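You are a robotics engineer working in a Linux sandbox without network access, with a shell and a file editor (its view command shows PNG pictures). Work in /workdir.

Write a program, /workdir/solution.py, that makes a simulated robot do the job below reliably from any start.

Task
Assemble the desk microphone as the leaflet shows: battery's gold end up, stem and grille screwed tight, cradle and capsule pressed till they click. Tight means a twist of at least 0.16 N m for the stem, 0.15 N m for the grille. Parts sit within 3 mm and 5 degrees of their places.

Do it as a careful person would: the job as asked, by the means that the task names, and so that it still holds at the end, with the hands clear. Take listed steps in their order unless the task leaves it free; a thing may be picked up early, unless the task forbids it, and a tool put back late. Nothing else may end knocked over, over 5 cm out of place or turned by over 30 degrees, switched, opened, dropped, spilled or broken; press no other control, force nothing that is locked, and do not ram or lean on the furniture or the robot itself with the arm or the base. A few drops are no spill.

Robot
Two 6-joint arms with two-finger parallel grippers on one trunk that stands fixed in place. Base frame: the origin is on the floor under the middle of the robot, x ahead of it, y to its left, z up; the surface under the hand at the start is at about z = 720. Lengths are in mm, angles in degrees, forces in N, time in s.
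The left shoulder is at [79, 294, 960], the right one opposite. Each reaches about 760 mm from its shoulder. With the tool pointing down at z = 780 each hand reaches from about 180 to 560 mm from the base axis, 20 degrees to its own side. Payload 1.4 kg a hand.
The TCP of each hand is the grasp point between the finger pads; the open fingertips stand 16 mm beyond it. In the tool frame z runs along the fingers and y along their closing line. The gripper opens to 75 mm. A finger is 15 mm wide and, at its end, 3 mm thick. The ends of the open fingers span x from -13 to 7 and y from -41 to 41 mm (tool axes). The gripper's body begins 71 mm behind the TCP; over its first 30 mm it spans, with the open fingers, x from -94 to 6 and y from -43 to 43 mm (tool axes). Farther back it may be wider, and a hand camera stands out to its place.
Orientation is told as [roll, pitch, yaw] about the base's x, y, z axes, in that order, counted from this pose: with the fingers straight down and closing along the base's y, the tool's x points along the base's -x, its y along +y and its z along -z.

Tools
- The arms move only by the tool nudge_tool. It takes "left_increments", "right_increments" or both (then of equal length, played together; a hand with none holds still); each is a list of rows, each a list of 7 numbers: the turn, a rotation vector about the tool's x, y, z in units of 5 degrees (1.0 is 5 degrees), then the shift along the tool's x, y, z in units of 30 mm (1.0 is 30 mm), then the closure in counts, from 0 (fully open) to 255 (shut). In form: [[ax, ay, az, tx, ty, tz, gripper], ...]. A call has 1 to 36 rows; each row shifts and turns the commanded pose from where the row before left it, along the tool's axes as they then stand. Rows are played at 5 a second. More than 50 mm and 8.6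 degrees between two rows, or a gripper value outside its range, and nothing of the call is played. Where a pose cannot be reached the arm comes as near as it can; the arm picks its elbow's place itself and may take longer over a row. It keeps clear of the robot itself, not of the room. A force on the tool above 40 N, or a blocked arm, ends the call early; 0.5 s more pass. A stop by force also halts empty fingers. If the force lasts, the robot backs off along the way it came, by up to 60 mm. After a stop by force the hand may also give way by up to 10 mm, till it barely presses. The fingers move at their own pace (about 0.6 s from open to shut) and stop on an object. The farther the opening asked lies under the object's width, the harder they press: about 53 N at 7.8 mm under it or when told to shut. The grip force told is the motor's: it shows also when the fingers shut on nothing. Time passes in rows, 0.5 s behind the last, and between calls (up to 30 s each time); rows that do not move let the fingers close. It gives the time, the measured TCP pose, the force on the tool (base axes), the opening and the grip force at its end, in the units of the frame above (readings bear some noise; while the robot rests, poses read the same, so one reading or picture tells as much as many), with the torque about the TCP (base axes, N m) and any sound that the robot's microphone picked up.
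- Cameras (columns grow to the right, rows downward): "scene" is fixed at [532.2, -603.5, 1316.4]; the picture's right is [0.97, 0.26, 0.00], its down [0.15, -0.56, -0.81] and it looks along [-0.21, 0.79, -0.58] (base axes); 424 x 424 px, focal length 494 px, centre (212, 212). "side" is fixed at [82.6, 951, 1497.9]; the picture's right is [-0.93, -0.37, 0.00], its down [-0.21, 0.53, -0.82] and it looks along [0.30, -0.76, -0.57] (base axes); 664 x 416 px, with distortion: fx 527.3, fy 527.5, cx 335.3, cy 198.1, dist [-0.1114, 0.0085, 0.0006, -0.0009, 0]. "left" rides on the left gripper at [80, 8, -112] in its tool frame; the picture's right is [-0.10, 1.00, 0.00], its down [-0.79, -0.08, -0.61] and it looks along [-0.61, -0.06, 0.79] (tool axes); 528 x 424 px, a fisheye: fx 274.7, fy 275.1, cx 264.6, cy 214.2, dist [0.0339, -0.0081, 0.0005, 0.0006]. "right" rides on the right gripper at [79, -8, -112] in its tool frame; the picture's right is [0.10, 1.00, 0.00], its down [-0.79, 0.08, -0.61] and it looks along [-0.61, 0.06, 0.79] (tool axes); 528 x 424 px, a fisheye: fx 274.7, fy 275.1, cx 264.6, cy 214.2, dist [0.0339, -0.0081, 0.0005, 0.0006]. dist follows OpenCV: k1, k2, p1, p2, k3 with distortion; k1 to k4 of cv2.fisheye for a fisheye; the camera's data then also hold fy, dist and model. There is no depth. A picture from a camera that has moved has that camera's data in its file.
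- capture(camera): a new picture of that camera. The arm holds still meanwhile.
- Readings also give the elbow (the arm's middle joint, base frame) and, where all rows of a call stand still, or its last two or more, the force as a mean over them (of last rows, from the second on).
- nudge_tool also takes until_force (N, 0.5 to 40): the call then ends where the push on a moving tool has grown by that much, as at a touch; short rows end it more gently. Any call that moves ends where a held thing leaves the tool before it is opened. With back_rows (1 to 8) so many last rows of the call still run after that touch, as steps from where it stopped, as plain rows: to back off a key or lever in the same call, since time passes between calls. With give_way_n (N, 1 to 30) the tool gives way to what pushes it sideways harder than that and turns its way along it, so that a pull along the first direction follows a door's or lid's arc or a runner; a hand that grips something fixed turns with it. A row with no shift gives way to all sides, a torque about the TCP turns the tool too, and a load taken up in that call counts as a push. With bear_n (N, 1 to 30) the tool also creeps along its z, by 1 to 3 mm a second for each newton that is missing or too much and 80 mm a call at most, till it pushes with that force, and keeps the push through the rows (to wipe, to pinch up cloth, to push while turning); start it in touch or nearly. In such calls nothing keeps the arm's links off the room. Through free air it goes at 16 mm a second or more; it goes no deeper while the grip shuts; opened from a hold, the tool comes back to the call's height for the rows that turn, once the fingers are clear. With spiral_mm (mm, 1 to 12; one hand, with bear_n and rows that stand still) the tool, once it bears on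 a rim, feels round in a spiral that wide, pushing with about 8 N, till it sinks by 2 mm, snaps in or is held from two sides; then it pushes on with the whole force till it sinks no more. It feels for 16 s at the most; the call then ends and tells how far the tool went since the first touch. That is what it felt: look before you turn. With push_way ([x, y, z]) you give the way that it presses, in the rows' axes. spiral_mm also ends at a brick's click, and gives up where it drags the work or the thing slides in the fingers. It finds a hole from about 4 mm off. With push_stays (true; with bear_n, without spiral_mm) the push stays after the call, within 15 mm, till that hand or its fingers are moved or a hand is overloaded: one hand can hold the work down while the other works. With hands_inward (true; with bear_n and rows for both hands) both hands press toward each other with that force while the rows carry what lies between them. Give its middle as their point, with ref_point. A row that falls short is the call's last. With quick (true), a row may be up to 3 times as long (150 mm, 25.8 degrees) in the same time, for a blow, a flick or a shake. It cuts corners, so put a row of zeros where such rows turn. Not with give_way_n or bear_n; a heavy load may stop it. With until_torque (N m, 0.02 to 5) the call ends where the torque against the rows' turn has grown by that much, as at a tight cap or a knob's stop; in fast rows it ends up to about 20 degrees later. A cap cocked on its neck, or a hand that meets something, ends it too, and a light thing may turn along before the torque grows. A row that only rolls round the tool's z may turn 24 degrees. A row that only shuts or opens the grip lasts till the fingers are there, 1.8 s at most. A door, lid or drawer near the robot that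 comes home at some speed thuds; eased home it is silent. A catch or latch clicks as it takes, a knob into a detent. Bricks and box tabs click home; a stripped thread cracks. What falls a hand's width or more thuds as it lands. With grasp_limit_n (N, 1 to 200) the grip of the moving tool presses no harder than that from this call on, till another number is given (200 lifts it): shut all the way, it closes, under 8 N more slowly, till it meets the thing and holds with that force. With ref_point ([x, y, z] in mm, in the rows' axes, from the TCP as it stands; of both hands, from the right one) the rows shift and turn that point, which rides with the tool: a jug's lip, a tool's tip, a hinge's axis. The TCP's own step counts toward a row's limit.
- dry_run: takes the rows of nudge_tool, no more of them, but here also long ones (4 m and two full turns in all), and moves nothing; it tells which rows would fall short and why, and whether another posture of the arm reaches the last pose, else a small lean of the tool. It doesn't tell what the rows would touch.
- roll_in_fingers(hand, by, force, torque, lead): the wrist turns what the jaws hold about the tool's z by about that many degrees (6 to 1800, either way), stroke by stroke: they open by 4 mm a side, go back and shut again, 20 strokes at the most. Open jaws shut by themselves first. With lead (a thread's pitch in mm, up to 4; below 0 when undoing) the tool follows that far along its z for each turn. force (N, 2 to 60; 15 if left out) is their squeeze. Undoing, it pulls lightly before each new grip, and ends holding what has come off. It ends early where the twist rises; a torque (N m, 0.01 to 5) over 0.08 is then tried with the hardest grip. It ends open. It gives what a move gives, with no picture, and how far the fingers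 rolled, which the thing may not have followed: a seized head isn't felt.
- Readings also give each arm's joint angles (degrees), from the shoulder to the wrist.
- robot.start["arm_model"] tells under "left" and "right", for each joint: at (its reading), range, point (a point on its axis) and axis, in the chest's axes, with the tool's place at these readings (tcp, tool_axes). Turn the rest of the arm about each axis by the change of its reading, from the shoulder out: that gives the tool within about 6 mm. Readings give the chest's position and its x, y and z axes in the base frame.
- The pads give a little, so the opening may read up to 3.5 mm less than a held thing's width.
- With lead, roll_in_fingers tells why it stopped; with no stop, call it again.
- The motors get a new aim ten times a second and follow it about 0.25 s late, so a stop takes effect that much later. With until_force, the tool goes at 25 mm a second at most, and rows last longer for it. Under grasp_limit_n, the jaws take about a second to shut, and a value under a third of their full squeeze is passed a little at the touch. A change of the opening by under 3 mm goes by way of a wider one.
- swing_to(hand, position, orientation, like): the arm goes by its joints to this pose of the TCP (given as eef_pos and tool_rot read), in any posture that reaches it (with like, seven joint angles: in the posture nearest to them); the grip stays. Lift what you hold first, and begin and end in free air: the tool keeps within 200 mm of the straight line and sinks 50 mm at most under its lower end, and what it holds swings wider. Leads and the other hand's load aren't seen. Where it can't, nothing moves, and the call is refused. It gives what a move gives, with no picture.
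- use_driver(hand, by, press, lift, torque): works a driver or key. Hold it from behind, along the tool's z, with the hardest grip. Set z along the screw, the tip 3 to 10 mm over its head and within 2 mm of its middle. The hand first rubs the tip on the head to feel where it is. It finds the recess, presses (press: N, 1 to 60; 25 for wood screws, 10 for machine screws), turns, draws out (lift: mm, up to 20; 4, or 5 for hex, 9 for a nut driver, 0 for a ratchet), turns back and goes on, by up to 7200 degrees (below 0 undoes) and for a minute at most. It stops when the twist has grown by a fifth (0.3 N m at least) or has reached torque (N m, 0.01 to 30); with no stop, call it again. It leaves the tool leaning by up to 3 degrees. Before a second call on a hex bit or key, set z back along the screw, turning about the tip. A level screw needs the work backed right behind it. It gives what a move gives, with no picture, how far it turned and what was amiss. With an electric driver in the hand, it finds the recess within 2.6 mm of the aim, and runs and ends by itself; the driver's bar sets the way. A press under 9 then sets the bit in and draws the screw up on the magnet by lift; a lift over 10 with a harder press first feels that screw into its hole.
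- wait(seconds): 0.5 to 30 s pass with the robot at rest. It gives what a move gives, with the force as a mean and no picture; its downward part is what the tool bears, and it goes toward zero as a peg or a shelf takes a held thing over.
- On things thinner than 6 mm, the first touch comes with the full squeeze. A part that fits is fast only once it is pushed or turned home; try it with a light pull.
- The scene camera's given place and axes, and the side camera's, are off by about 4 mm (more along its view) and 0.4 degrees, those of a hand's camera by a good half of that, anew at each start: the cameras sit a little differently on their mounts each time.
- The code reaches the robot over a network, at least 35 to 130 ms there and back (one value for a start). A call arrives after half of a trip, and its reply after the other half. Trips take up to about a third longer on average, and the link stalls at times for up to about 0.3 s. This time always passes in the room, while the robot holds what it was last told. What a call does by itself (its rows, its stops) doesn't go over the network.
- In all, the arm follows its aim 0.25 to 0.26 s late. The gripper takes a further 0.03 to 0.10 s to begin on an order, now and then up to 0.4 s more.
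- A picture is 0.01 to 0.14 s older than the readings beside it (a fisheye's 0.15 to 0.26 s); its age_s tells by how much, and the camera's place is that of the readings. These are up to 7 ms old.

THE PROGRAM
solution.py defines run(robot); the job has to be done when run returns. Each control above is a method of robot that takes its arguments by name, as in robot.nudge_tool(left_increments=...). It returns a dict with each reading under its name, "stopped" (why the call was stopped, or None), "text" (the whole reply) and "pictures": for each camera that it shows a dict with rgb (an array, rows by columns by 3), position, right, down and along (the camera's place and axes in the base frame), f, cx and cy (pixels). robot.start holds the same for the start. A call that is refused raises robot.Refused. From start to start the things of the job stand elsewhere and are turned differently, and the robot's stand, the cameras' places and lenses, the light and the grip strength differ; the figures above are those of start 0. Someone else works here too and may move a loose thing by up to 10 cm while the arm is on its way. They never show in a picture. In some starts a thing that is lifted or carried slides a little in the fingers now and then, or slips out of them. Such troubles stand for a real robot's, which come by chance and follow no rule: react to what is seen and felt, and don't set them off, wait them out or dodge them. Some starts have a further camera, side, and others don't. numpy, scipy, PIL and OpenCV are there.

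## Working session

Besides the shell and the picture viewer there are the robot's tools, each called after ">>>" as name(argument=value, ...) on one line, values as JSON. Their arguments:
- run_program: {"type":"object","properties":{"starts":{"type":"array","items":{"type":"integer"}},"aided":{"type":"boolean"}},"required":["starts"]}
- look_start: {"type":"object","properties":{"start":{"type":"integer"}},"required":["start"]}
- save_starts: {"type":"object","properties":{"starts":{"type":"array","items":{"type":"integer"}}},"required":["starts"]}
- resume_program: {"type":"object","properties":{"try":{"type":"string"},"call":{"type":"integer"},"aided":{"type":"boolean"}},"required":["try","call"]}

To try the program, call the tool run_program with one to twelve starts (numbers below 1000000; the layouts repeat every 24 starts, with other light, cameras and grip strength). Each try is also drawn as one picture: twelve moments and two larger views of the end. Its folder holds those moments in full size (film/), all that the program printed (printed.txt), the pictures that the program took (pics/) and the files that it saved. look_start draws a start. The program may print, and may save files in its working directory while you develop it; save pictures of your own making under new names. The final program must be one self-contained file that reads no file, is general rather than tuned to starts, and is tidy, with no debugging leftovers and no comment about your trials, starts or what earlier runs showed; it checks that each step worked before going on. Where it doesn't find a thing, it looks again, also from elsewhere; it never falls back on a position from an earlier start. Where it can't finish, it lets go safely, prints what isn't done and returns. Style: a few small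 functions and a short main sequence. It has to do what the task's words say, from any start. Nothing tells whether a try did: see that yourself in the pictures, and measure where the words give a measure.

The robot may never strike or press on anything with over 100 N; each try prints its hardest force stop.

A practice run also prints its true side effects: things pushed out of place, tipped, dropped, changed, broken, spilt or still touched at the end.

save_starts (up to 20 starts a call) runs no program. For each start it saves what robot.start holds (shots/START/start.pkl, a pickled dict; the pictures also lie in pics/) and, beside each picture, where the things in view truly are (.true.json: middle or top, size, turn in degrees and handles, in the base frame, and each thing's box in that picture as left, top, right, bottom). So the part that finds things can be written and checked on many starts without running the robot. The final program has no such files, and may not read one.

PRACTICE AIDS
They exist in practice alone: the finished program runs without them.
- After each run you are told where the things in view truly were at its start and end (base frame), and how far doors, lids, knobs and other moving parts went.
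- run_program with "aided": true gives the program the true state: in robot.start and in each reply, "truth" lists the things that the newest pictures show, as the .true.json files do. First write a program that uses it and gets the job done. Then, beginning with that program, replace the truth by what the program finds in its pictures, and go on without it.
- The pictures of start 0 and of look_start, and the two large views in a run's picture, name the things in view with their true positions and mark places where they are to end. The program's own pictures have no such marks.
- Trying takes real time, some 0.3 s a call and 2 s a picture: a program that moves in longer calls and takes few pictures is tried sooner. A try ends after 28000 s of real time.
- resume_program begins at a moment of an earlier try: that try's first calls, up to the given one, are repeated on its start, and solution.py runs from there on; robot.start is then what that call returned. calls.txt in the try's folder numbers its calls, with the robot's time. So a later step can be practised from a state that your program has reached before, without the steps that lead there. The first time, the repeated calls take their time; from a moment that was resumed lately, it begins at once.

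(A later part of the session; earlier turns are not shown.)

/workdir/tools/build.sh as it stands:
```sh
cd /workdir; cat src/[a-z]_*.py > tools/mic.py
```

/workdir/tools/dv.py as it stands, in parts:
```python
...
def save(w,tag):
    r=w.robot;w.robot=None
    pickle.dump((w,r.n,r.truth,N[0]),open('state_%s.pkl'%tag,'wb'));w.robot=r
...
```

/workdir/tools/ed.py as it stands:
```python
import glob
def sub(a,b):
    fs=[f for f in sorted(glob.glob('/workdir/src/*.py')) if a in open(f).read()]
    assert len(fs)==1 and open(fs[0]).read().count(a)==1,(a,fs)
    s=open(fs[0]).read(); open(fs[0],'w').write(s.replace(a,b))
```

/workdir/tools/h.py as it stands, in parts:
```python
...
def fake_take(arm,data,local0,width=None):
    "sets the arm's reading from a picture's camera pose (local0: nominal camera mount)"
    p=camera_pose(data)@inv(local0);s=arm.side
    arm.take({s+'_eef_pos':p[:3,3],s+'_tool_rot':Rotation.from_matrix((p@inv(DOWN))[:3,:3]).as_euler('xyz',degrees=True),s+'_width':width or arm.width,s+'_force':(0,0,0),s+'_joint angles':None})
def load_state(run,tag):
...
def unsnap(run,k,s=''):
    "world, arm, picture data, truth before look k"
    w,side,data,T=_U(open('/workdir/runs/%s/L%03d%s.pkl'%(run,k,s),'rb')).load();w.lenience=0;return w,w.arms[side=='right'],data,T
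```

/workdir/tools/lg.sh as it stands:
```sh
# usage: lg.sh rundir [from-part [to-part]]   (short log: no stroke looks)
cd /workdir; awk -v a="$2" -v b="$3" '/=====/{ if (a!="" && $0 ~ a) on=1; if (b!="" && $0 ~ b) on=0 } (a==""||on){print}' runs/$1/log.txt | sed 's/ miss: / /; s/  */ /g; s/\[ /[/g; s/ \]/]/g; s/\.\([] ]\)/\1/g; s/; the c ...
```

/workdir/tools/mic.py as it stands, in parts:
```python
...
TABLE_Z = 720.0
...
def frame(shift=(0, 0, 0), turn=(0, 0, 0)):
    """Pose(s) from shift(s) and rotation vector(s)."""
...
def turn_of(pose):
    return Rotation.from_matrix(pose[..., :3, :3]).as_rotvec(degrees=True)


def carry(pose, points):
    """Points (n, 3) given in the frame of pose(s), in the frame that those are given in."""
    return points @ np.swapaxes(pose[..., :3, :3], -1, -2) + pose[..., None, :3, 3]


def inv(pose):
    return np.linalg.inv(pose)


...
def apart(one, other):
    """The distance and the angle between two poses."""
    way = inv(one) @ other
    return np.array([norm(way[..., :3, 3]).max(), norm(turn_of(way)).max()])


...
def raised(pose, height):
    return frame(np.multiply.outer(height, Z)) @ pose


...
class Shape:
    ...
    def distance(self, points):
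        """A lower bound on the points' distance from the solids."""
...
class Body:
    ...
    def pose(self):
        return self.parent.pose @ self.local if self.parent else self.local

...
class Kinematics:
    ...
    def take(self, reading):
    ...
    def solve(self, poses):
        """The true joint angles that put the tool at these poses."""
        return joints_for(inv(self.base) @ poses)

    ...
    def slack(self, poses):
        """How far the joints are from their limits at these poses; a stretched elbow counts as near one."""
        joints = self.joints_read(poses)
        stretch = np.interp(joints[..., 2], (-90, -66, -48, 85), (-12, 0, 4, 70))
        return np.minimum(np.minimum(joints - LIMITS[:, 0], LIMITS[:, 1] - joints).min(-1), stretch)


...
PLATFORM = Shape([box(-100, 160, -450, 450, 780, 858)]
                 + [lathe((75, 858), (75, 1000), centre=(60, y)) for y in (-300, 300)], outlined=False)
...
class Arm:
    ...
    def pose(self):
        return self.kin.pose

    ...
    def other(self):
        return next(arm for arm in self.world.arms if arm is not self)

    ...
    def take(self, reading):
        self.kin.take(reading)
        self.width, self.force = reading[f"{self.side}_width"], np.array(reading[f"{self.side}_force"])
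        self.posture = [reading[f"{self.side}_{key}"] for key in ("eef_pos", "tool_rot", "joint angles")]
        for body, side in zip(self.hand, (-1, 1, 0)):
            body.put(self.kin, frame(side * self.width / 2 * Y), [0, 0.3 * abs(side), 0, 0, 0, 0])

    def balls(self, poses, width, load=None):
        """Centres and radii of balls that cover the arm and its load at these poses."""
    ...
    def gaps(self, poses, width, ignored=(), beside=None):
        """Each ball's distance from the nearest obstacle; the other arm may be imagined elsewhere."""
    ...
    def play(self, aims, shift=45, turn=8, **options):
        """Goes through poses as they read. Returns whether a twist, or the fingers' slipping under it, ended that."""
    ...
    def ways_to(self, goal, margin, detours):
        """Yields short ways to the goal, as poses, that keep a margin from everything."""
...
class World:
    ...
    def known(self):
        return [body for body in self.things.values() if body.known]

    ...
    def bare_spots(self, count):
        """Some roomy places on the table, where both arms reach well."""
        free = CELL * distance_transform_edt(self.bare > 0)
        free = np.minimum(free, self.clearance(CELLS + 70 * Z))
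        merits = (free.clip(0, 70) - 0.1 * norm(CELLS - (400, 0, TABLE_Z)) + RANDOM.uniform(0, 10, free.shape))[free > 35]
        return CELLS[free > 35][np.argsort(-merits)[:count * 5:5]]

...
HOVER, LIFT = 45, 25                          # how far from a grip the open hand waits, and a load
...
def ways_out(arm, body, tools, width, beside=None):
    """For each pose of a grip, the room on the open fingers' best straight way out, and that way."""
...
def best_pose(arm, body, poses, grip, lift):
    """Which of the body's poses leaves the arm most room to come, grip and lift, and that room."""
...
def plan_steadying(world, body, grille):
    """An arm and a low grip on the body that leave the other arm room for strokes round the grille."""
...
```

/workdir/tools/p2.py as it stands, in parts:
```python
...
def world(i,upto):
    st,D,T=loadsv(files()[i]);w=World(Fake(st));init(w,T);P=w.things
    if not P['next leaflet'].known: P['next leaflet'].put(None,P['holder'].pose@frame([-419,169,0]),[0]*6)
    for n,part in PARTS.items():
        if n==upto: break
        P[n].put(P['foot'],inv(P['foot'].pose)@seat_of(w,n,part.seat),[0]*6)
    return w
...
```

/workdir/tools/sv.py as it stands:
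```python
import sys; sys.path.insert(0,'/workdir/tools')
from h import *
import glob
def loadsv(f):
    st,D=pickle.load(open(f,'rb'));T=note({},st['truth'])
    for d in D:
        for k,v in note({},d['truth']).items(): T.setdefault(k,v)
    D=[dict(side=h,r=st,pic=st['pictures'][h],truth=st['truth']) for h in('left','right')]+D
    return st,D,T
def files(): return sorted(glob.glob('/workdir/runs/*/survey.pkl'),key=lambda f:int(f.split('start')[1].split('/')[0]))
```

```bash
cd /workdir && W=250 sh tools/lg.sh 058_start100 cradle body; W=250 sh tools/lg.sh 058_start100 grille shield | grep -v stroke | head -30
```

```text
173 ===== cradle t=0 foot [352 -29 0 -29 0]
173 plan 0.97 left p0 h-90 z33 w53
179 look25 l crad 0.71/0.77 miss:shie true [321 153 0 -48 0] est [318.1 152.1 0]
184 look26 l settle 0.5/0.1 crad 0.63/0.74 true [321 153 0 -48 0] est [318.1 152.1 0]
188 reached l p0 h-90 [0.3 0.5 0] [0.1 -0.1 0.1] push 0.4
189 held w52.8
192 look27 l slide 1.06/1.15 [-2 -1 6] crad 0.70/0.69 true [319 155 21 -48 1] est [315.2 153.6 20.7]
196 look28 l settle 1.9/0.3 slide 1.01/1.11 [-2 0 6] crad 0.68/0.63 true [0.4 -1.1] z92 tilt1 yaw-56 | est [0.7 -0.3] z93.3 tilt0
197 view p40 h30 d322 
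203 look29 l slide 1.81/2.01 [-2 -0 6] TAKEN side 0.49/0.29! crad 0.60/0.60 true [0.4 -1.1] z92 tilt1 yaw-57 | est [0.2 -0.7] z93.2 tilt6
cradle: it has slid in the fingers
209 look30 l slide 1.05/1.06 [-3 4 -2] crad 0.57/0.53 true [-3.6 -0.1] z85 tilt5 yaw-7 | est [-2.4 -0.8] z87.8 tilt0
210 view p40 h75 d360 
216 look31 l slide 1.92/1.95 [2 0 -6] side 0.51/0.34 crad 0.55/0.54 true [-3.6 -0.1] z85 tilt5 yaw-7 | est [-2.4 -0.6] z87.8 tilt1
224 look32 l slide 1.87/1.98 [2 -0 -6] TAKEN side 0.63/0.41 crad 0.65/0.60 true [-0.6 -0.1] z77 tilt5 yaw-6 | est [0.3 0.3] z80.3 tilt6
cradle: it has slid in the fingers
231 look33 l slide 1.02/1.06 [0 -0 -1] crad 0.68/0.66 true [2.4 0.9] z94 tilt1 yaw-56 | est [2.5 1.4] z94.6 tilt0
232 view p40 h30 d323 
238 look34 l slide 1.88/2.05 [-2 -0 6] TAKEN side 0.48/0.33 crad 0.59/0.59 true [2.4 0.9] z94 tilt1 yaw-56 | est [2.3 0.8] z94.7 tilt6
cradle: it has slid in the fingers
244 look35 l slide 1.14/1.06 [0 -0 0] crad 0.57/0.56 true [-4.6 -1.1] z85 tilt4 yaw-12 | est [-3.9 -1.3] z87.8 tilt1
245 view p40 h75 d361 
251 look36 l slide 2.03/2.01 [-0 0 0] side 0.56/0.36 crad 0.56/0.58 true [-4.6 -1.1] z85 tilt4 yaw-12 | est [-3.8 -1.2] z87.8 tilt1
258 look37 l slide 1.98/2.08 [-0 0 1] TAKEN side 0.57/0.41 crad 0.56/0.58 true [0.4 0.9] z78 tilt5 yaw-11 | est [0.7 0.6] z81.4 tilt1
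266 look38 l slide 1.97/2.07 [-0 0 0] TAKEN side 0.55/0.28! crad 0.57/0.53 true [-0.6 0.9] z68 tilt5 yaw-11 | est [0.2 0.7] z71.8 tilt1
274 press p5 h-52 68.2/1 65.0/2 59.3/1 57.1/0 56.2/3 55.8/3 54.8/4 54.3/5 off [0 -0.2] lag [-0.6 0.4 -11.5]
 [275] heard: snap
275 press p5 h-52 53.5/7 off [0.3 -0.3] lag [-0.9 1.6 -14.6]
282 look39 l side 0.75/0.59 crad 0.69/0.70 true [-0.6 -0.1] z54 tilt0 yaw-11 | est [-0.1 0.2] z54.4 tilt1
556 ===== grille t=0 foot [352 -29 0 -29 0]
556 plan 0.95 right p12 h55 z36 w44
563 look75 r gril 0.59/0.73 miss:foot true [476 -125 0 -2 0] est [474.6 -125.4 0]
568 look76 r gril 0.63/0.76 true [476 -125 0 -2 0] est [474.6 -125.4 0]
573 reached r p12 h55 [0.2 0.1 -0.1] [0 0.2 0.1] push 0.6
574 held w42.5
578 look77 r slide 1.02/1.03 [-0 -0 -0] gril 0.64/0.70 true [474 -124 20 -2 0] est [473 -124.1 20.8]
582 look78 r slide 0.78/0.78 [1 4 -3] gril 0.60/0.65 true [0.4 1.9] z200 tilt3 yaw-15 | est [-0.3 2.2] z202.9 tilt2
583 view p40 h-60 d286 
589 look79 r slide 1.38/1.39 [-1 1 -1] side 0.73/0.85 gril 0.69/0.75 true [0.4 1.9] z200 tilt3 yaw-15 | est [0.3 2.8] z201.7 tilt3
596 look80 r slide 1.41/1.42 [-0 -0 1] side 0.69/0.80 gril 0.71/0.85 true [-1.6 0.9] z186 tilt1 yaw-14 | est [-1.1 1.2] z186.1 tilt1
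603 look81 r slide 1.51/1.52 [-0 0 0] side 0.70/0.83 gril 0.74/0.84 true [-1.6 -0.1] z179 tilt1 yaw-14 | est [-1 1] z178.8 tilt1
617 press p9 h42 175.3/1 170.9/0 166.0/1 163.8/2 158.8/-0 156.4/1 151.5/0 149.0/0 146.2/2 141.3/2 137.7/-1 136.6/3 136.6/2 136.4/4 off [0.4 -0.8] lag [-2.9 -3.7 -9.3]
617 press p9 h42 off [0.4 -0.8] lag [-2.9 -3.7 -9.3]
624 look82 r side 0.61/0.76 gril 0.72/0.77 true [-0.6 -0.1] z136 tilt0 yaw-15 | est [-0.3 0.8] z136.6 tilt0
626 screw right p0 155..-15 angle 1422
631 look83 r gril 0.63/0.70 true [-0.6 -0.1] z136 tilt0 yaw-15 | est [-0.3 0.6] z136.5 tilt0
636 look84 r gril 0.65/0.75 true [-0.6 -0.1] z136 tilt0 yaw-15 | est [-0.3 0.5] z136.5 tilt0
641 reached r p0 h155 [-0.5 0.2 0.7] [-0.1 0.1 -0.1] push -0.4
649 look85 r gril 0.69/0.79 true [-0.6 -0.1] z136 tilt0 yaw176 | est [-0.3 0.2] z136.3 tilt0
657 look86 r gril 0.65/0.70 true [-0.6 -0.1] z136 tilt0 yaw7 | est [-0.3 -0] z136.4 tilt1
665 look87 r settle 0.5/0.0 gril 0.71/0.80 true [-0.6 -0.1] z135 tilt0 yaw-163 | est [-0.4 -0] z135.6 tilt1
673 look88 r gril 0.65/0.73 true [-0.6 -0.1] z135 tilt0 yaw27 | est [-0.5 -0] z135.4 tilt0
681 look89 r gril 0.68/0.78 true [-0.6 -0.1] z134 tilt0 yaw-142 | est [-0.4 0] z134.6 tilt1
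689 look90 r settle 1.0/0.2 gril 0.68/0.76 true [-0.6 -0.1] z134 tilt0 yaw49 | est [-0.4 -0] z134.3 tilt1
697 look91 r settle 0.9/0.1 gril 0.68/0.79 true [-0.6 0.9] z134 tilt0 yaw-119 | est [-0.4 0.1] z133.9 tilt1
705 look92 r settle 0.5/0.1 gril 0.67/0.75 true [-0.6 -0.1] z134 tilt0 yaw71 | est [-0.5 0] z133.8 tilt1
713 look93 r gril 0.68/0.75 true [0.4 -0.1] z134 tilt0 yaw-98 | est [-0.3 0.1] z133.4 tilt1
717 look94 r gril 0.63/0.64 true [0.4 -0.1] z134 tilt0 yaw-98 | est [-0.2 0] z133.8 tilt1
grille: the right arm has no clear way
```

```bash
cd /workdir && W=250 sh tools/lg.sh 058_start100 grille shield | tail -42 | cut -c1-200; W=250 sh tools/lg.sh 058_start101 body battery | head -20
```

```text
695 stroke 169 T[-8 10 10] F[6 4.1 5.1] foot [352 -29 0 -29 0] body [-56 0]
697 look91 r settle 0.9/0.1 gril 0.68/0.79 true [-0.6 0.9] z134 tilt0 yaw-119 | est [-0.4 0.1] z133.9 tilt1
703 stroke 169 T[8 -5 12] F[-5.6 -5.3 3.1] foot [352 -29 0 -29 0] body [136 0]
705 look92 r settle 0.5/0.1 gril 0.67/0.75 true [-0.6 -0.1] z134 tilt0 yaw71 | est [-0.5 0] z133.8 tilt1
711 stroke 169 T[-3 1 9] F[1.5 -0.3 4.6] foot [352 -29 0 -29 0] body [-33 0]
713 look93 r gril 0.68/0.75 true [0.4 -0.1] z134 tilt0 yaw-98 | est [-0.3 0.1] z133.4 tilt1
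717 look94 r gril 0.63/0.64 true [0.4 -0.1] z134 tilt0 yaw-98 | est [-0.2 0] z133.8 tilt1
grille: the right arm has no clear way
721 screw right p0 155..-15 angle 320
727 look95 r gril 0.62/0.70 true [0.4 -0.1] z134 tilt0 yaw-98 | est [-0.1 -0] z133.8 tilt1
731 look96 r gril 0.64/0.69 true [0.4 -0.1] z134 tilt0 yaw-98 | est [-0.1 -0.1] z133.8 tilt1
736 reached r p1 h155 [-0.2 0 0.9] [-0.5 -0.6 -0.1] push 1.6
742 stroke 170 T[9 1 12] F[-4.2 -5.4 2.6] foot [352 -29 0 -29 0] body [157 0]
744 look97 r settle 0.9/0.0 gril 0.68/0.76 true [-0.6 -0.1] z134 tilt0 yaw92 | est [-0.3 -0.1] z134.1 tilt1
750 stroke 169 T[-7 -2 11] F[1.5 1.6 4.8] foot [352 -29 0 -29 0] body [-13 0]
752 look98 r settle 0.8/0.2 gril 0.67/0.76 true [0.4 -0.1] z134 tilt0 yaw-78 | est [-0.2 0.1] z133.9 tilt1
757 look99 r settle 1.0/0.2 gril 0.65/0.71 true [0.4 -0.1] z134 tilt0 yaw-78 | est [-0.1 0] z134.2 tilt1
grille: the right arm has no clear way
761 screw right p0 135..-35 angle 473
767 look100 r settle 0.5/0.0 gril 0.66/0.75 true [0.4 -0.1] z134 tilt0 yaw-78 | est [-0.1 0] z134.3 tilt1
771 look101 r gril 0.69/0.68 true [0.4 -0.1] z134 tilt0 yaw-78 | est [-0 0.1] z134.3 tilt1
777 creep short [0.4 0.6 2.6] q [49 34.1 -9.6 -22.8 0.4 85.9] 189.5/1 180.5/1 178.0/2 174.2/-2 169.5/0 169.6/-1 F [-1.1 -0.7 -1.1]
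777 reached r p0 h135 [0.1 0.8 2.6] [-0.2 -0.4 -0] push -1.1
783 stroke 171 T[-1 -1 8] F[2.1 0.4 5.9] foot [352 -29 0 -29 0] body [176 0]
785 look102 r settle 1.0/0.1 gril 0.66/0.74 true [-0.6 -0.1] z134 tilt0 yaw111 | est [-0.3 -0.1] z134.1 tilt0
791 stroke 169 T[1 -7 4] F[0 -0.5 4.4] foot [352 -29 0 -29 0] body [7 0]
793 look103 r gril 0.68/0.80 true [0.4 -0.1] z134 tilt0 yaw-58 | est [-0.3 0] z134.1 tilt0
799 stroke 169 T[-24 -2 11] F[4.8 4.1 5.3] foot [352 -29 0 -29 0] body [-163 0]
801 look104 r gril 0.68/0.73 true [-0.6 -1.1] z134 tilt0 yaw132 | est [-0.4 -0.3] z134.0 tilt1
806 look105 r gril 0.64/0.69 true [-0.6 -1.1] z134 tilt0 yaw132 | est [-0.3 -0.4] z134.0 tilt1
812 look106 r gril 0.76/0.84 miss:crad true [-0.6 -1.1] z134 tilt0 yaw132 | est [-0.5 -0.1] z133.1 tilt1
816 look107 r gril 0.73/0.78 miss:crad,stem true [-0.6 -1.1] z134 tilt0 yaw132 | est [-0.6 0] z133.1 tilt1
821 reached r p72 h-0 [1.7 -0.4 0.1] [0.4 0.4 -0.1] push 0.4
822 screw left p0 20..-20 angle 600
827 look108 l gril 0.74/0.85 true [-0.6 -0.1] z133 tilt0 yaw132 | est [-0.8 0.6] z133.2 tilt0
831 look109 l gril 0.84/0.93 true [-0.6 -0.1] z133 tilt0 yaw132 | est [-0.9 0.5] z133.3 tilt0
836 reached l p-0 h20 [0.5 0.4 1.3] [-0.6 0.3 -0.2] push 1.2
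 [840] stopped in row 19 (left hand): the torque grew by the amount asked
842 stroke slow 22 STOP T[4 0 4] F[1.2 -1.2 0.2] foot [352 -29 0 -29 0] body [-164 0]
844 look110 l gril 0.88/0.93 true [-0.6 -0.1] z133 tilt0 yaw110 | est [-0.8 0.6] z133.7 tilt0
848 look111 l gril 0.74/0.84 true [-0.6 -0.1] z133 tilt0 yaw110 | est [-0.9 0.6] z134.0 tilt0
854 look112 r gril 0.78/0.84 miss:stem true [-0.6 -0.1] z133 tilt0 yaw110 | est [0.7 0.1] z134.1 tilt1
245 ===== body t=0 foot [313 4 0 -111 0]
245 plan 0.97 right p0 h5 z50 w42
 [247] head pan, tilt: [4.4, 68.2]
 [248] head pan, tilt: [4.4, 68.2]
 [249] head pan, tilt: [4.4, 68.2]
 [251] head pan, tilt: [4.4, 68.2]
 [252] the right forearm leant on something, up to 7 N / head pan, tilt: [4.4, 68.2]
 [253] head pan, tilt: [4.4, 68.2]
254 look36 r settle 1.4/0.4 body 0.69/0.71 true [462 -228 0 -68 0] est [460.2 -230.1 0]
 [255] the right forearm leant on something, up to 22 N / head pan, tilt: [4.4, 68.2]
 [256] the right forearm leant on something, up to 19 N / head pan, tilt: [4.4, 68.2]
 [257] the right forearm leant on something, up to 20 N / head pan, tilt: [4.4, 68.2]
257 creep short [-4.8 0.4 -22] q [9.4 47.2 -12.6 -36.4 -0.1 -6.3] 93.1/3 90.6/4 88.0/7 F [-7.4 -1.7 7.3]
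 [258] the right forearm leant on something, up to 18 N / head pan, tilt: [4.4, 68.2]
259 look37 r body 0.71/0.68 true [462 -228 0 -68 0] est [460.2 -230 0]
259 creep short [-5.2 1.3 -39] q [9.4 47.2 -12.6 -36.5 -0.1 -6.3] F [-10.2 -2 6.5]
body: the fingers don't get round the body
 [260] the right forearm leant on something, up to 18 N / head pan, tilt: [4.4, 68.2]
 [261] head pan, tilt: [4.4, 68.2]
 [262] head pan, tilt: [4.4, 68.2]
```

```bash
cd /workdir && grep -h -E "stroke" runs/058_*/log.txt | grep -E "STOP|slow" | sed 's/  */ /g' | cut -c1-150; grep -h "^  \[" runs/058_*/log.txt | sed 's/^  \[[0-9]*\] //; s/[-0-9.]\+/N/g' | sort | uniq -c | sort -rn | cut -c1-260; grep -H MOVED runs/058_*/log.txt | cut -c1-200
```

```text
159 stroke 71 STOP T[ -6. -11. -11.] F[-5.5 4.9 0.1] foot [352. -29. 0. -29. 0.] 
167 stroke slow 16 STOP T[-21. -18. 7.] F[1.5 0.2 1.2] foot [352. -29. 0. -29. 0.] 
842 stroke slow 22 STOP T[4. 0. 4.] F[ 1.2 -1.2 0.2] foot [352. -29. 0. -29. 0.] body [-164. 0.]
172 stroke 74 STOP T[ 1. 3. -8.] F[-0.1 -0.8 -0.1] foot [ 313. 4. 0. -112. 0.] 
180 stroke slow 10 STOP T[-4. 5. -1.] F[0.8 0.1 0.5] foot [ 313. 4. 0. -111. 0.] 
738 stroke slow 19 T[-7. -2. 28.] F[-1.7 2.9 4.4] foot [ 313. 4. 0. -112. 0.] body [84. 0.]
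746 stroke slow 3 STOP T[-3. -6. -5.] F[ 1. -0.9 1.1] foot [ 313. 4. 0. -112. 0.] body [84. 0.]
155 stroke 129 STOP T[-8. 9. -1.] F[-2.6 -1.4 -0.4] foot [375. -59. 0. 75. 0.] 
163 stroke slow 17 STOP T[ 0. 2. -1.] F[1.9 1.4 0.5] foot [376. -59. 0. 76. 0.] 
709 stroke slow 22 STOP T[ 6. 5. -9.] F[ 0.3 0.2 -0.5] foot [376. -59. 0. 76. 0.] body [36. 0.]
197 stroke 86 STOP T[-1. 8. -8.] F[-2.6 -0.2 -0.3] foot [455. -79. 0. 119. 0.] 
205 stroke slow 8 STOP T[-3. 7. 0.] F[1.5 0.9 0.7] foot [455. -79. 0. 119. 0.] 
759 stroke slow 19 STOP T[ 9. -5. 0.] F[ 1.6 -1.8 1.6] foot [455. -79. 0. 119. 0.] body [133. 1.]
238 stroke 81 STOP T[ 12. -12. -9.] F[ 1.2 -0.1 0.7] foot [ 531. 64. 0. -167. 0.] 
246 stroke slow 16 STOP T[12. -7. -7.] F[-1.9 2.4 1.1] foot [ 536. 63. 0. -171. 0.] 
884 stroke slow 21 STOP T[12. 3. -9.] F[ 6.4 -1.8 1.8] foot [ 536. 63. 0. -171. 0.] body [-116. 1.]
193 stroke 83 STOP T[ 0. 4. -9.] F[-1.7 -2.5 0.8] foot [463. 12. 0. 146. 0.] 
201 stroke slow 7 STOP T[ 4. 2. -7.] F[ 4.9 4.8 -0.2] foot [463. 12. 0. 146. 0.] 
837 stroke slow 24 STOP T[12. -7. -1.] F[1.4 0.4 0.9] foot [459. 9. 0. 145. 0.] body [132. 0.]
262 stroke 7 STOP T[ -5. 2. -23.] F[1.8 0.5 1. ] foot [504. 132. 0. 6. 0.] 
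270 stroke slow 7 STOP T[ 0. -5. -1.] F[1.2 0. 0. ] foot [503. 132. 0. 6. 0.] 
805 stroke slow 21 STOP T[ 7. 5. -8.] F[ 2.8 -0.6 1.3] foot [504. 132. 0. 6. 0.] body [2. 1.]
234 stroke 14 STOP T[-2. 12. -8.] F[-0.3 0.5 0. ] foot [265. 19. 0. 93. 0.] 
242 stroke slow 10 STOP T[3. 2. 5.] F[ 0.4 -0.4 1.5] foot [265. 19. 0. 93. 0.] 
766 stroke slow 19 STOP T[8. 4. 0.] F[ 1.7 -0.9 1. ] foot [265. 19. 0. 93. 0.] body [68. 2.]
181 stroke 119 STOP T[ 4. -1. -16.] F[-1.6 1.2 -0.4] foot [369. 21. 0. 9. 0.] 
189 stroke slow 7 STOP T[-30. -63. 3.] F[ 2.8 -0.7 0.1] foot [369. 20. 0. 10. 0.] 
777 stroke slow 18 STOP T[ 3. -4. 4.] F[ 0. 0.1 -0.2] foot [369. 20. 0. 10. 0.] body [-95. 1.]
309 stroke 53 STOP T[ 4. -2. -10.] F[-3.1 1.7 0.8] foot [543. 82. 0. -40. 0.] 
317 stroke slow 13 STOP T[ 14. -11. 5.] F[-2.5 0.9 0.4] foot [545. 82. 0. -42. 0.] 
206 stroke 128 STOP T[ 7. -1. -13.] F[2.1 1.9 0.8] foot [497. -1. 0. -73. 0.] 
214 stroke slow 14 STOP T[ 9. -4. -4.] F[ 1.3 0.2 -0.3] foot [497. 0. 0. -74. 0.] 
826 stroke slow 21 STOP T[ 4. -8. 6.] F[-0.3 -0.7 0.4] foot [497. 1. 0. -74. 0.] body [-123. 1.]
152 stroke 80 STOP T[-10. 12. -7.] F[ 0.4 0.3 -0.6] foot [ 322. 85. 0. -124. 0.] 
160 stroke slow 6 STOP T[-34. -44. 14.] F[-0.3 -0.3 -0.1] foot [ 322. 85. 0. -124. 0.] 
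715 stroke slow 19 STOP T[ 8. 3. -4.] F[-1.4 -2.4 -1.3] foot [ 322. 85. 0. -124. 0.] body [-99. 0.]
    623 head pan, tilt: [N, N]
     22 stopped in row N (left hand): the torque grew by the amount asked; the commanded pose is now the measured one
     22 heard: snap
     10 stopped in row N (right hand): the torque grew by the amount asked; the commanded pose is now the measured one
      8 the right forearm leant on something, up to N N / head pan, tilt: [N, N]
      2 head pan, tilt: [N, N] / stopped in row N (right hand): the torque grew by the amount asked; the commanded pose is now the measured one
      2 head pan, tilt: [N, N] / heard: snap
      1 stopped in row N (left hand): the force on the tool passed its limit at N N (the readings are from after the stop); the commanded pose is now the measured one
      1 left hand out of reach, approached as far as the arm can: row N (row N: the arm would meet the robot's body; short by N mm and N degrees)
      1 head pan, tilt: [N, N] / stopped in row N (left hand): the torque grew by the amount asked; the commanded pose is now the measured one
runs/058_start101/log.txt: 23 MOVED stem [279. 244.   0. 115.   0.] [287. 154.   0. 110.   0.]
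runs/058_start103/log.txt:  7 MOVED stem [ 317.   44.    0. -148.    0.] [ 404.   92.    0. -117.    0.]
runs/058_start106/log.txt:248 MOVED foot [ 531.   64.    0. -167.    0.] [ 536.   63.    0. -171.    0.]
runs/058_start107/log.txt:289 MOVED foot [463.  12.   0. 146.   0.] [459.   9.   0. 146.   0.]
runs/058_start96/log.txt:265 MOVED body [522.  40.   0. 146.   0.] [470.  62.   0. 144.   0.]
runs/058_start99/log.txt:374 MOVED capsule [435. -55.   0. -72.   0.] [465.  21.   0. -72.   0.]
```

```bash
cd /workdir && grep -l "head pan" runs/*/log.txt | head -20; grep -l "leant" runs/*/log.txt runs/*/printed.txt 2>/dev/null; ls runs/058_start101/film runs/058_start101/pics | head -40; W=250 sh tools/lg.sh 058_start101 body battery | sed -n 20,50p | grep -v "\] head pan"
```

```text
runs/058_start101/log.txt
runs/041_start53/log.txt
runs/046_start77/log.txt
runs/058_start101/log.txt
runs/058_start101/film:
00_0s.png
01_40s.png
02_81s.png
03_145s.png
04_208s.png
05_307s.png
06_426s.png
07_590s.png
08_768s.png
09_948s.png
10_1119s.png
11_1214s.png

runs/058_start101/pics:
000_left.json
000_left.png
000_right.json
000_right.png
000_scene.json
000_scene.png
000_side.json
000_side.png
008_left.json
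008_left.png
013_left.json
013_left.png
020_right.json
020_right.png
029_left.json
029_left.png
035_left.json
035_left.png
041_left.json
041_left.png
051_left.json
051_left.png
060_left.json
060_left.png
066_left.json
262 plan 0.87 right p0 h-15 z50 w42
267 look38 r body 0.70/0.69 true [462 -228 0 -68 0] est [460.1 -230.1 0]
272 look39 r body 0.67/0.64 true [462 -228 0 -68 0] est [460.1 -230 0]
 [275] the right forearm leant on something, up to 9 N / head pan, tilt: [4.4, 68.2]
 [276] the right forearm leant on something, up to 7 N / head pan, tilt: [4.4, 68.2]
278 creep short [-0.4 0.1 4.6] q [7.4 51.5 -9.8 -41.4 0.4 -24.2] 60.5/1 60.1/1 57.9/2 52.6/2 45.0/1 45.4/1 F [-3.8 -0.5 0.8]
278 reached r p-0 h-16 [-0.4 0 4.6] [0 0.1 0.6] push 0.8
279 held w41.2
282 look40 r slide 0.91/0.91 [-1 1 1] body 0.65/0.59 true [459 -228 17 -68 1] est [457.2 -230.5 18.1]
287 look41 r settle 0.5/0.1 slide 0.68/0.68 [-1 1 0] body 0.67/0.69 true [-0.7 0.1] z126 tilt0 yaw-4 | est [0.4 -0.2] z125.9 tilt0
288 view p40 h-60 d282 
```

View /workdir/runs/058_start101/film.png

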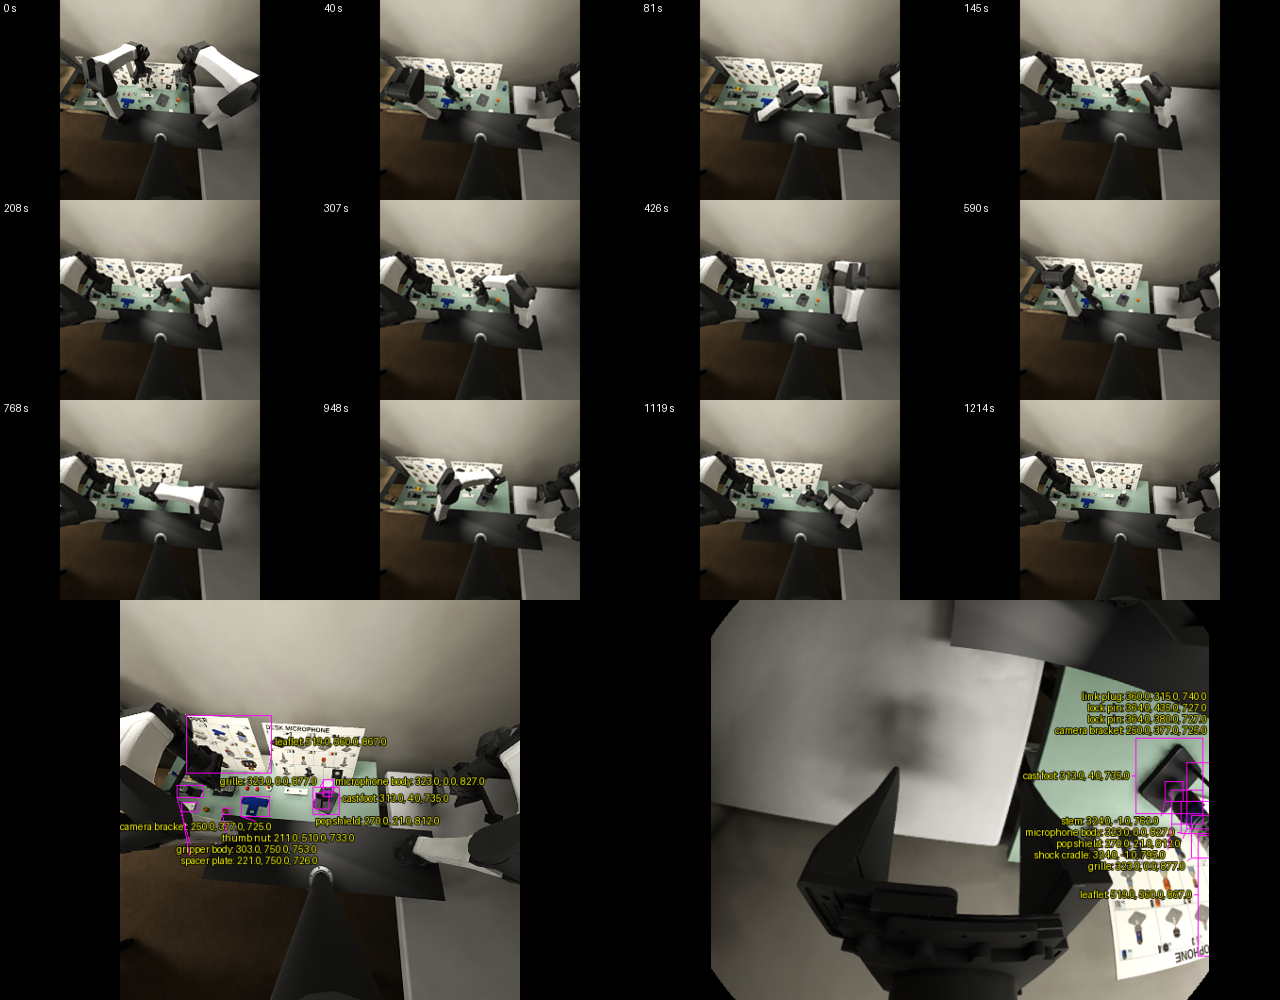

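```bash
cd /workdir && grep -h -B2 -A2 "leant" runs/041_start53/log.txt runs/046_start77/log.txt | cut -c1-200 | head -30; cat > /tmp/t1.py <<'E'
import sys; sys.path.insert(0,'/workdir/tools')
from h import *
for k in (36,37,38,39,40):
    w,arm,data,truth=unsnap('058_start101',k)
    c,r=arm.balls(arm.pose[None],arm.width);c=c[0]
    H=w.things['holder'].pose
    p=carry(inv(H),c);i=np.argmax(p[:,1]+r)
    print(k,arm.pose[:3,3],'ball',i,c[i],r[i],'holder y',p[i,1]+r[i],'of',len(r))
print(H[:3,3],turn_of(H))
for n in('leaflet','next leaflet'): print(w.things[n].known,w.things[n].local[:3,3],turn_of(w.things[n].local))
E
tools/py /tmp/t1.py; tools/py - <<'E'
from PIL import Image
a=[Image.open('/workdir/runs/058_start101/pics/000_%s.png'%n).convert('RGB') for n in ('side','scene','right')]
W=sum(i.width for i in a);im=Image.new('RGB',(W,max(i.height for i in a)));x=0
for i in a: im.paste(i,(x,0));x+=i.width
im.save('/workdir/view/a.png')
E
cat runs/058_start101/pics/000_side.json; cat runs/058_start101/pics/000_scene.json
```

```text
211 plan 0.97 right p0 h5 z50 w42
219  look32 r body 0.41/0.29! miss: true [ 462. -228.    0.  -68.    0.] est [ 457.7 -229.8    0. ]
  [220] the right forearm leant on something, up to 8 N
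  [221] the right forearm leant on something, up to 19 N / stopped in row 2 (right hand): the arm was blocked; the commanded pose is now the measured one
body: stopped in row 2 (right hand): the arm was blocked; the commanded pose is now the measured one
224 plan 0.87 right p12 h5 z50 w42
--
211 ===== body t=0 foot [ 312.    4.    0. -111.    0.]
211 plan 0.97 right p0 h5 z50 w42
  [217] the right forearm leant on something, up to 8 N
219  look31 r body 0.70/0.68 miss: true [ 462. -228.    0.  -68.    0.] est [ 462.3 -222.9    0. ]
  [220] the right forearm leant on something, up to 14 N
  [221] the right forearm leant on something, up to 25 N
221 creep short [ -0.2   5.3 -29.9] q [  8.8  47.  -13.5 -33.9   0.7  -6.4] 98.9/4 95.9/7 F [-7.7 -4.   7.3]
  [222] the right forearm leant on something, up to 25 N
223  look32 r body 0.74/0.72 miss: true [ 462. -228.    0.  -68.    0.] est [ 462.8 -222.5    0. ]
223 creep short [ -0.3   5.6 -46.3] q [  8.8  47.  -13.5 -33.9   0.7  -6.4] F [-9.  -3.4  6.3]
body: the fingers don't get round the body
  [224] the right forearm leant on something, up to 24 N
226 plan 0.95 right p0 h10 z50 w42
231  look33 r body 0.70/0.70 miss: true [ 462. -228.    0.  -68.    0.] est [ 463.4 -222.1    0. ]
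  [232] the right forearm leant on something, up to 9 N
  [233] the right forearm leant on something, up to 18 N
233 creep short [  1.1   2.2 -25.7] q [  9.7  47.7 -13.9 -33.7   0.5  -2.4] 93.6/2 91.7/5 F [-9.2 -2.5  5.3]
  [234] the right forearm leant on something, up to 18 N
235  look34 r body 0.70/0.71 miss: true [ 462. -228.    0.  -68.    0.] est [ 463.7 -222.2    0. ]
235 creep short [  1.1   2.5 -42.7] q [  9.7  47.7 -13.9 -33.7   0.5  -2.4] F [-8.2 -2.3  5.5]
body: the fingers don't get round the body
  [236] the right forearm leant on something, up to 17 N
238 plan 0.92 right p0 h-15 z50 w42
36 [ 459.2 -230.4  817.6] ball 120 [ 566.4 -218.3  984. ] 40.0 holder y 258.00333012099304 of 124
37 [ 464.9 -230.4  807.9] ball 120 [ 566.4 -216.3  977.6] 40.0 holder y 257.9229080471373 of 124
38 [ 458.4 -229.2  811. ] ball 120 [ 565.2 -232.1  976.7] 40.0 holder y 256.77034672505914 of 124
39 [ 458.1 -230.9  789.9] ball 120 [ 564.5 -233.9  955.9] 40.0 holder y 256.1472843804441 of 124
40 [ 457.8 -230.5  783.8] ball 120 [ 565.6 -233.9  948.9] 40.0 holder y 257.2264103755449 of 124
[350.4 140.8 720. ] [ -0.   -0.  -90.3]
True [ 65.2 154.9   0. ] [ 0.   0.  -0.2]
True [-417.4  168.4    0. ] [0.  0.  1.4]
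{"position": [464.4, 1140.5, 1947.1], "right": [-0.9707, 0.2404, 0.0], "down": [0.1676, 0.6767, -0.7169], "along": [-0.1724, -0.6959, -0.6972], "f": 527.3, "cx": 335.3, "cy": 198.1, "fy": 527.5, "dist": [-0.1114, 0.0085, 0.0006, -0.0009, 0], "model": "radial", "age_s": 0.104}{"position": [10.9, 4.4, 1479.5], "right": [0.0764, -0.9971, 0.0], "down": [-0.9261, -0.071, -0.3706], "along": [0.3695, 0.0283, -0.9288], "f": 159.9, "cx": 212.0, "cy": 212.0, "age_s": 0.046}
```

View /workdir/view/a.png

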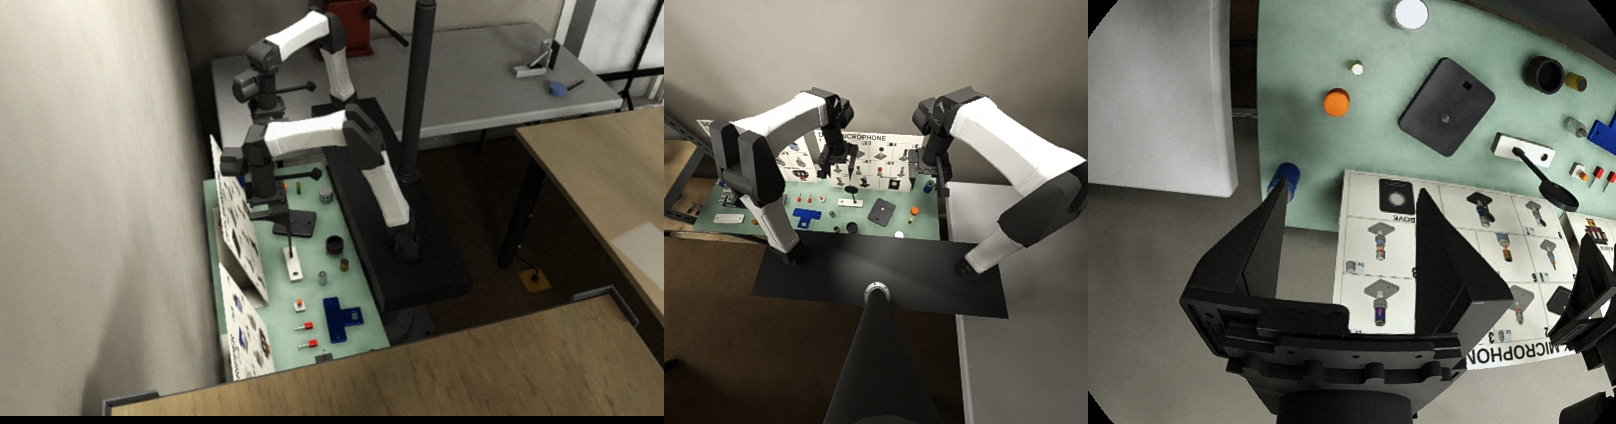

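```bash
cd /workdir && cat > /tmp/t1.py <<'E'
import sys; sys.path.insert(0,'/workdir/tools')
from h import *
w,arm,data,truth=unsnap('058_start100',94)
print(arm.pose[:3,3],arm.kin.joints,arm.width,arm.other.pose[:3,3])
body,grille=w.things['body'],w.things['grille']
m,a,grip,strokes=plan_steadying(w,body,grille);print(m,a.side,strokes[2:],(body.pose@grip.local)[:3,3],a.kin.solve(body.pose@grip.local))
print('start gap',arm.gaps(arm.pose[None],arm.width).min(),arm.gaps(arm.pose[None],arm.width).argmin(),'rest gap',arm.gaps(arm.rest[None],arm.width).min())
for margin,detours in ((25,1),(25,25),(18,60),(8,120)):
    t=time.time();print(margin,len(list(itertools.islice(arm.ways_to(arm.rest,margin,detours),4))),time.time()-t)
way=ways_out(a,body,(body.pose@grip.local)[None],grip.width)[1][0];goal=frame(HOVER*way)@body.pose@grip.local
print('goal gap',a.gaps(goal[None],a.width).min(),a.gaps(goal[None],a.width).argmin(),a.kin.slack(goal))
for margin,detours in ((25,1),(25,25),(18,60),(8,120)):
    t=time.time();print(margin,len(list(itertools.islice(a.ways_to(goal,margin,detours),4))),time.time()-t)
E
tools/py /tmp/t1.py; sed -n 714,726p runs/058_start100/calls.txt;  sed -n 755,765p runs/058_start100/calls.txt; sed -n 804,812p runs/058_start100/calls.txt
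```

```text
[359.  -19.8 936.1] [ 48.3  30.3 -14.3 -14.2   0.2 105.4] 55.8 [229.3 404.4 985.2]
0.6254132109137652 right (0, np.int64(10), np.int64(-30)) [345.2 -17.8 827.7] [  64.2   30.9   38.  -107.2  -65.6  -49. ]
start gap 20.79739457870201 27 rest gap 77.0
25 1 0.04914355278015137
25 3 0.09862279891967773
18 4 0.1705317497253418
8 4 0.28763604164123535
goal gap 4.9233083979333045 33 21.557215157426768
25 0 0.04020285606384277
25 0 0.2236480712890625
18 0 1.7403762340545654
8 4 2.5435032844543457
714 1082.1 s nudge_tool
715 1084.2 s nudge_tool
716 1085.3 s wait
717 1085.5 s capture
718 1093.9 s nudge_tool
719 1096.8 s dry_run
720 1104.6 s nudge_tool
721 1106.5 s nudge_tool
722 1110.6 s nudge_tool
723 1110.8 s dry_run
724 1118.7 s nudge_tool
725 1121.8 s nudge_tool
726 1122.9 s wait
755 1175.9 s nudge_tool
756 1177.1 s wait
757 1177.2 s capture
758 1186.0 s nudge_tool
759 1189.7 s dry_run
760 1197.5 s nudge_tool
761 1199.8 s nudge_tool
762 1204.2 s nudge_tool
763 1204.4 s dry_run
764 1212.2 s nudge_tool
765 1213.1 s nudge_tool
804 1286.9 s nudge_tool
805 1288.0 s wait
806 1288.2 s capture
807 1293.4 s nudge_tool
808 1295.0 s dry_run
809 1302.9 s nudge_tool
810 1307.6 s nudge_tool
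811 1308.7 s wait
812 1308.8 s capture
```

```bash
cd /workdir && cat > /tmp/e1.py <<'E'
import sys; sys.path.insert(0,'/workdir/tools')
from ed import sub
sub('''CELL = 8
''','''WALL = 250                                    # how far behind the shield's holder the bench ends
CELL = 8
''')
sub('''        """The points' distance from the table, the robot's platform and the things."""
        gaps = np.minimum(points[..., 2] - TABLE_Z, PLATFORM.distance(points) - 10)
''','''        """The points' distance from the table, a wall behind it, the robot's platform and the things."""
        gaps = np.minimum(points[..., 2] - TABLE_Z, PLATFORM.distance(points) - 10)
        if self.things["holder"].known:
            gaps = np.minimum(gaps, WALL - carry(inv(self.things["holder"].pose), points)[..., 1])
''')
sub('''        self.posture = [reading[f"{self.side}_{key}"] for key in ("eef_pos", "tool_rot", "joint angles")]
''','''        self.posture = [reading[f"{self.side}_{key}"] for key in ("eef_pos", "tool_rot", "joint angles")]
        self.leaning = " leant on " in reading["text"]
''')
sub('''            if there or resistance > (push if aside < 6 else 6) or lag > 6 + 4 * push or done():
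''','''            if there or resistance > (push if aside < 6 else 6) or lag > 6 + 4 * push or self.leaning or done():
''')
sub('''                self.aim = self.sag @ self.kin.read
                raise''','''                self.aim_anew()
                raise''')
sub('''        """Stops pushing. An aim far off means that the robot has left out rows, so it is set anew."""
        shift, turn = apart(self.aim, self.kin.read)
        if turn > 15:
            self.aim, target = self.kin.read, dict(zip(("position", "orientation", "like"), self.posture))
            self.world.take(self.world.robot.swing_to(hand=self.side, **target))
        elif shift > 4:
            self.play([self.kin.read], 10, 4)
''','''        """Stops pushing."""
        shift, turn = apart(self.aim, self.kin.read)
        if turn > 15:
            self.aim_anew()
        elif shift > 4:
            self.play([self.kin.read], 10, 4)

    def aim_anew(self):
        """Aims at where the arm is; for when the robot has left out rows, so that its aim isn't known."""
        self.aim, (position, orientation, joints) = self.kin.read, self.posture
        self.world.take(self.world.robot.swing_to(hand=self.side, position=position, orientation=orientation, like=joints))
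''')
sub('''frame(world.bare_spots(6))''','''frame(world.bare_spots(6 + 4 * world.failures))''')
sub('''best_pose(arm, body, raised(poses, rest), arm''','''best_pose(arm, body, raised(poses, rest + 5), arm''')
E
tools/py /tmp/e1.py; sh tools/build.sh; sed -i "s/s+'_joint angles':None})/s+'_joint angles':None,'text':''})/" tools/h.py; cat tools/p1.py; ls shots | tr '\n' ' '
```

```text
import sys; sys.path.insert(0,'/workdir/tools')
from sv import *
from multiprocessing import Pool
C=pickle.load(open('view/c7.pkl','rb'))
def desc(w,b,arm,grip):
    if arm is None: return 'NONE'
    p=b.pose@grip.local; z=p[:3,2]; return '%s%.0f'%(arm.side[0].upper(),np.degrees(np.arccos(-z[2].clip(-1,1)))*np.sign(-p[2,0]))+("w" if grip.width==60 else "")+"M"*int(grip.cost>=MAKESHIFT)
def job(i):
    st,D,T=loadsv(files()[i]);w=World(Fake(st));init(w,T);P=w.things
    if not P['next leaflet'].known: P['next leaflet'].put(None,P['holder'].pose@frame([-419,169,0]),[0]*6)
    w.bare=C[i][1].copy();w.bare[w.clearance(CELLS+25*Z)<14]=0;w.from_clutter=CELL*distance_transform_edt(cv2.blur(w.bare,(2,2))>-.5)
    s='%2d'%i;t0=time.time()
    for n,part in PARTS.items():
        b=P[n];room,arm,grip=plan_grip(w,b,seat_of(w,n,part.rest),part.entry-part.rest+LIFT)
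        s+='|%s %.2f %s'%(n[:3],room,desc(w,b,arm,grip))
        b.put(P[part.mate],inv(P[part.mate].pose)@seat_of(w,n,part.seat),[0]*6)
        if n in('stem','grille'):
            r=plan_strokes(b,w.arms,part.grip+2,170);s+=' S[%s%d %d %.1f]'%(r[1].side[0] if r[1] else '-',r[2],r[3]-r[4],r[0])
        if n=='grille':
            h=plan_steadying(w,P['body'],b)
            if h[0]: r=h[3];z=(P['body'].pose@h[2].local)[:3,2];s+=' H[%s h%d %.1f; p%d %d..%d]'%(h[1].side[0],np.degrees(np.arctan2(z[1],z[0])).round(),h[0],r[2],r[3],r[4])
            else: s+=' H[NONE]'
    return s+' %.0fs'%(time.time()-t0)
if __name__=='__main__':
    for r in Pool(2).imap(job,list(map(int,sys.argv[1:])) or range(24)): print(r,flush=True)
0 1 10 11 12 13 14 15 16 17 18 19 2 20 21 22 23 25 3 4 49 5 6 7 73 8 9 
```

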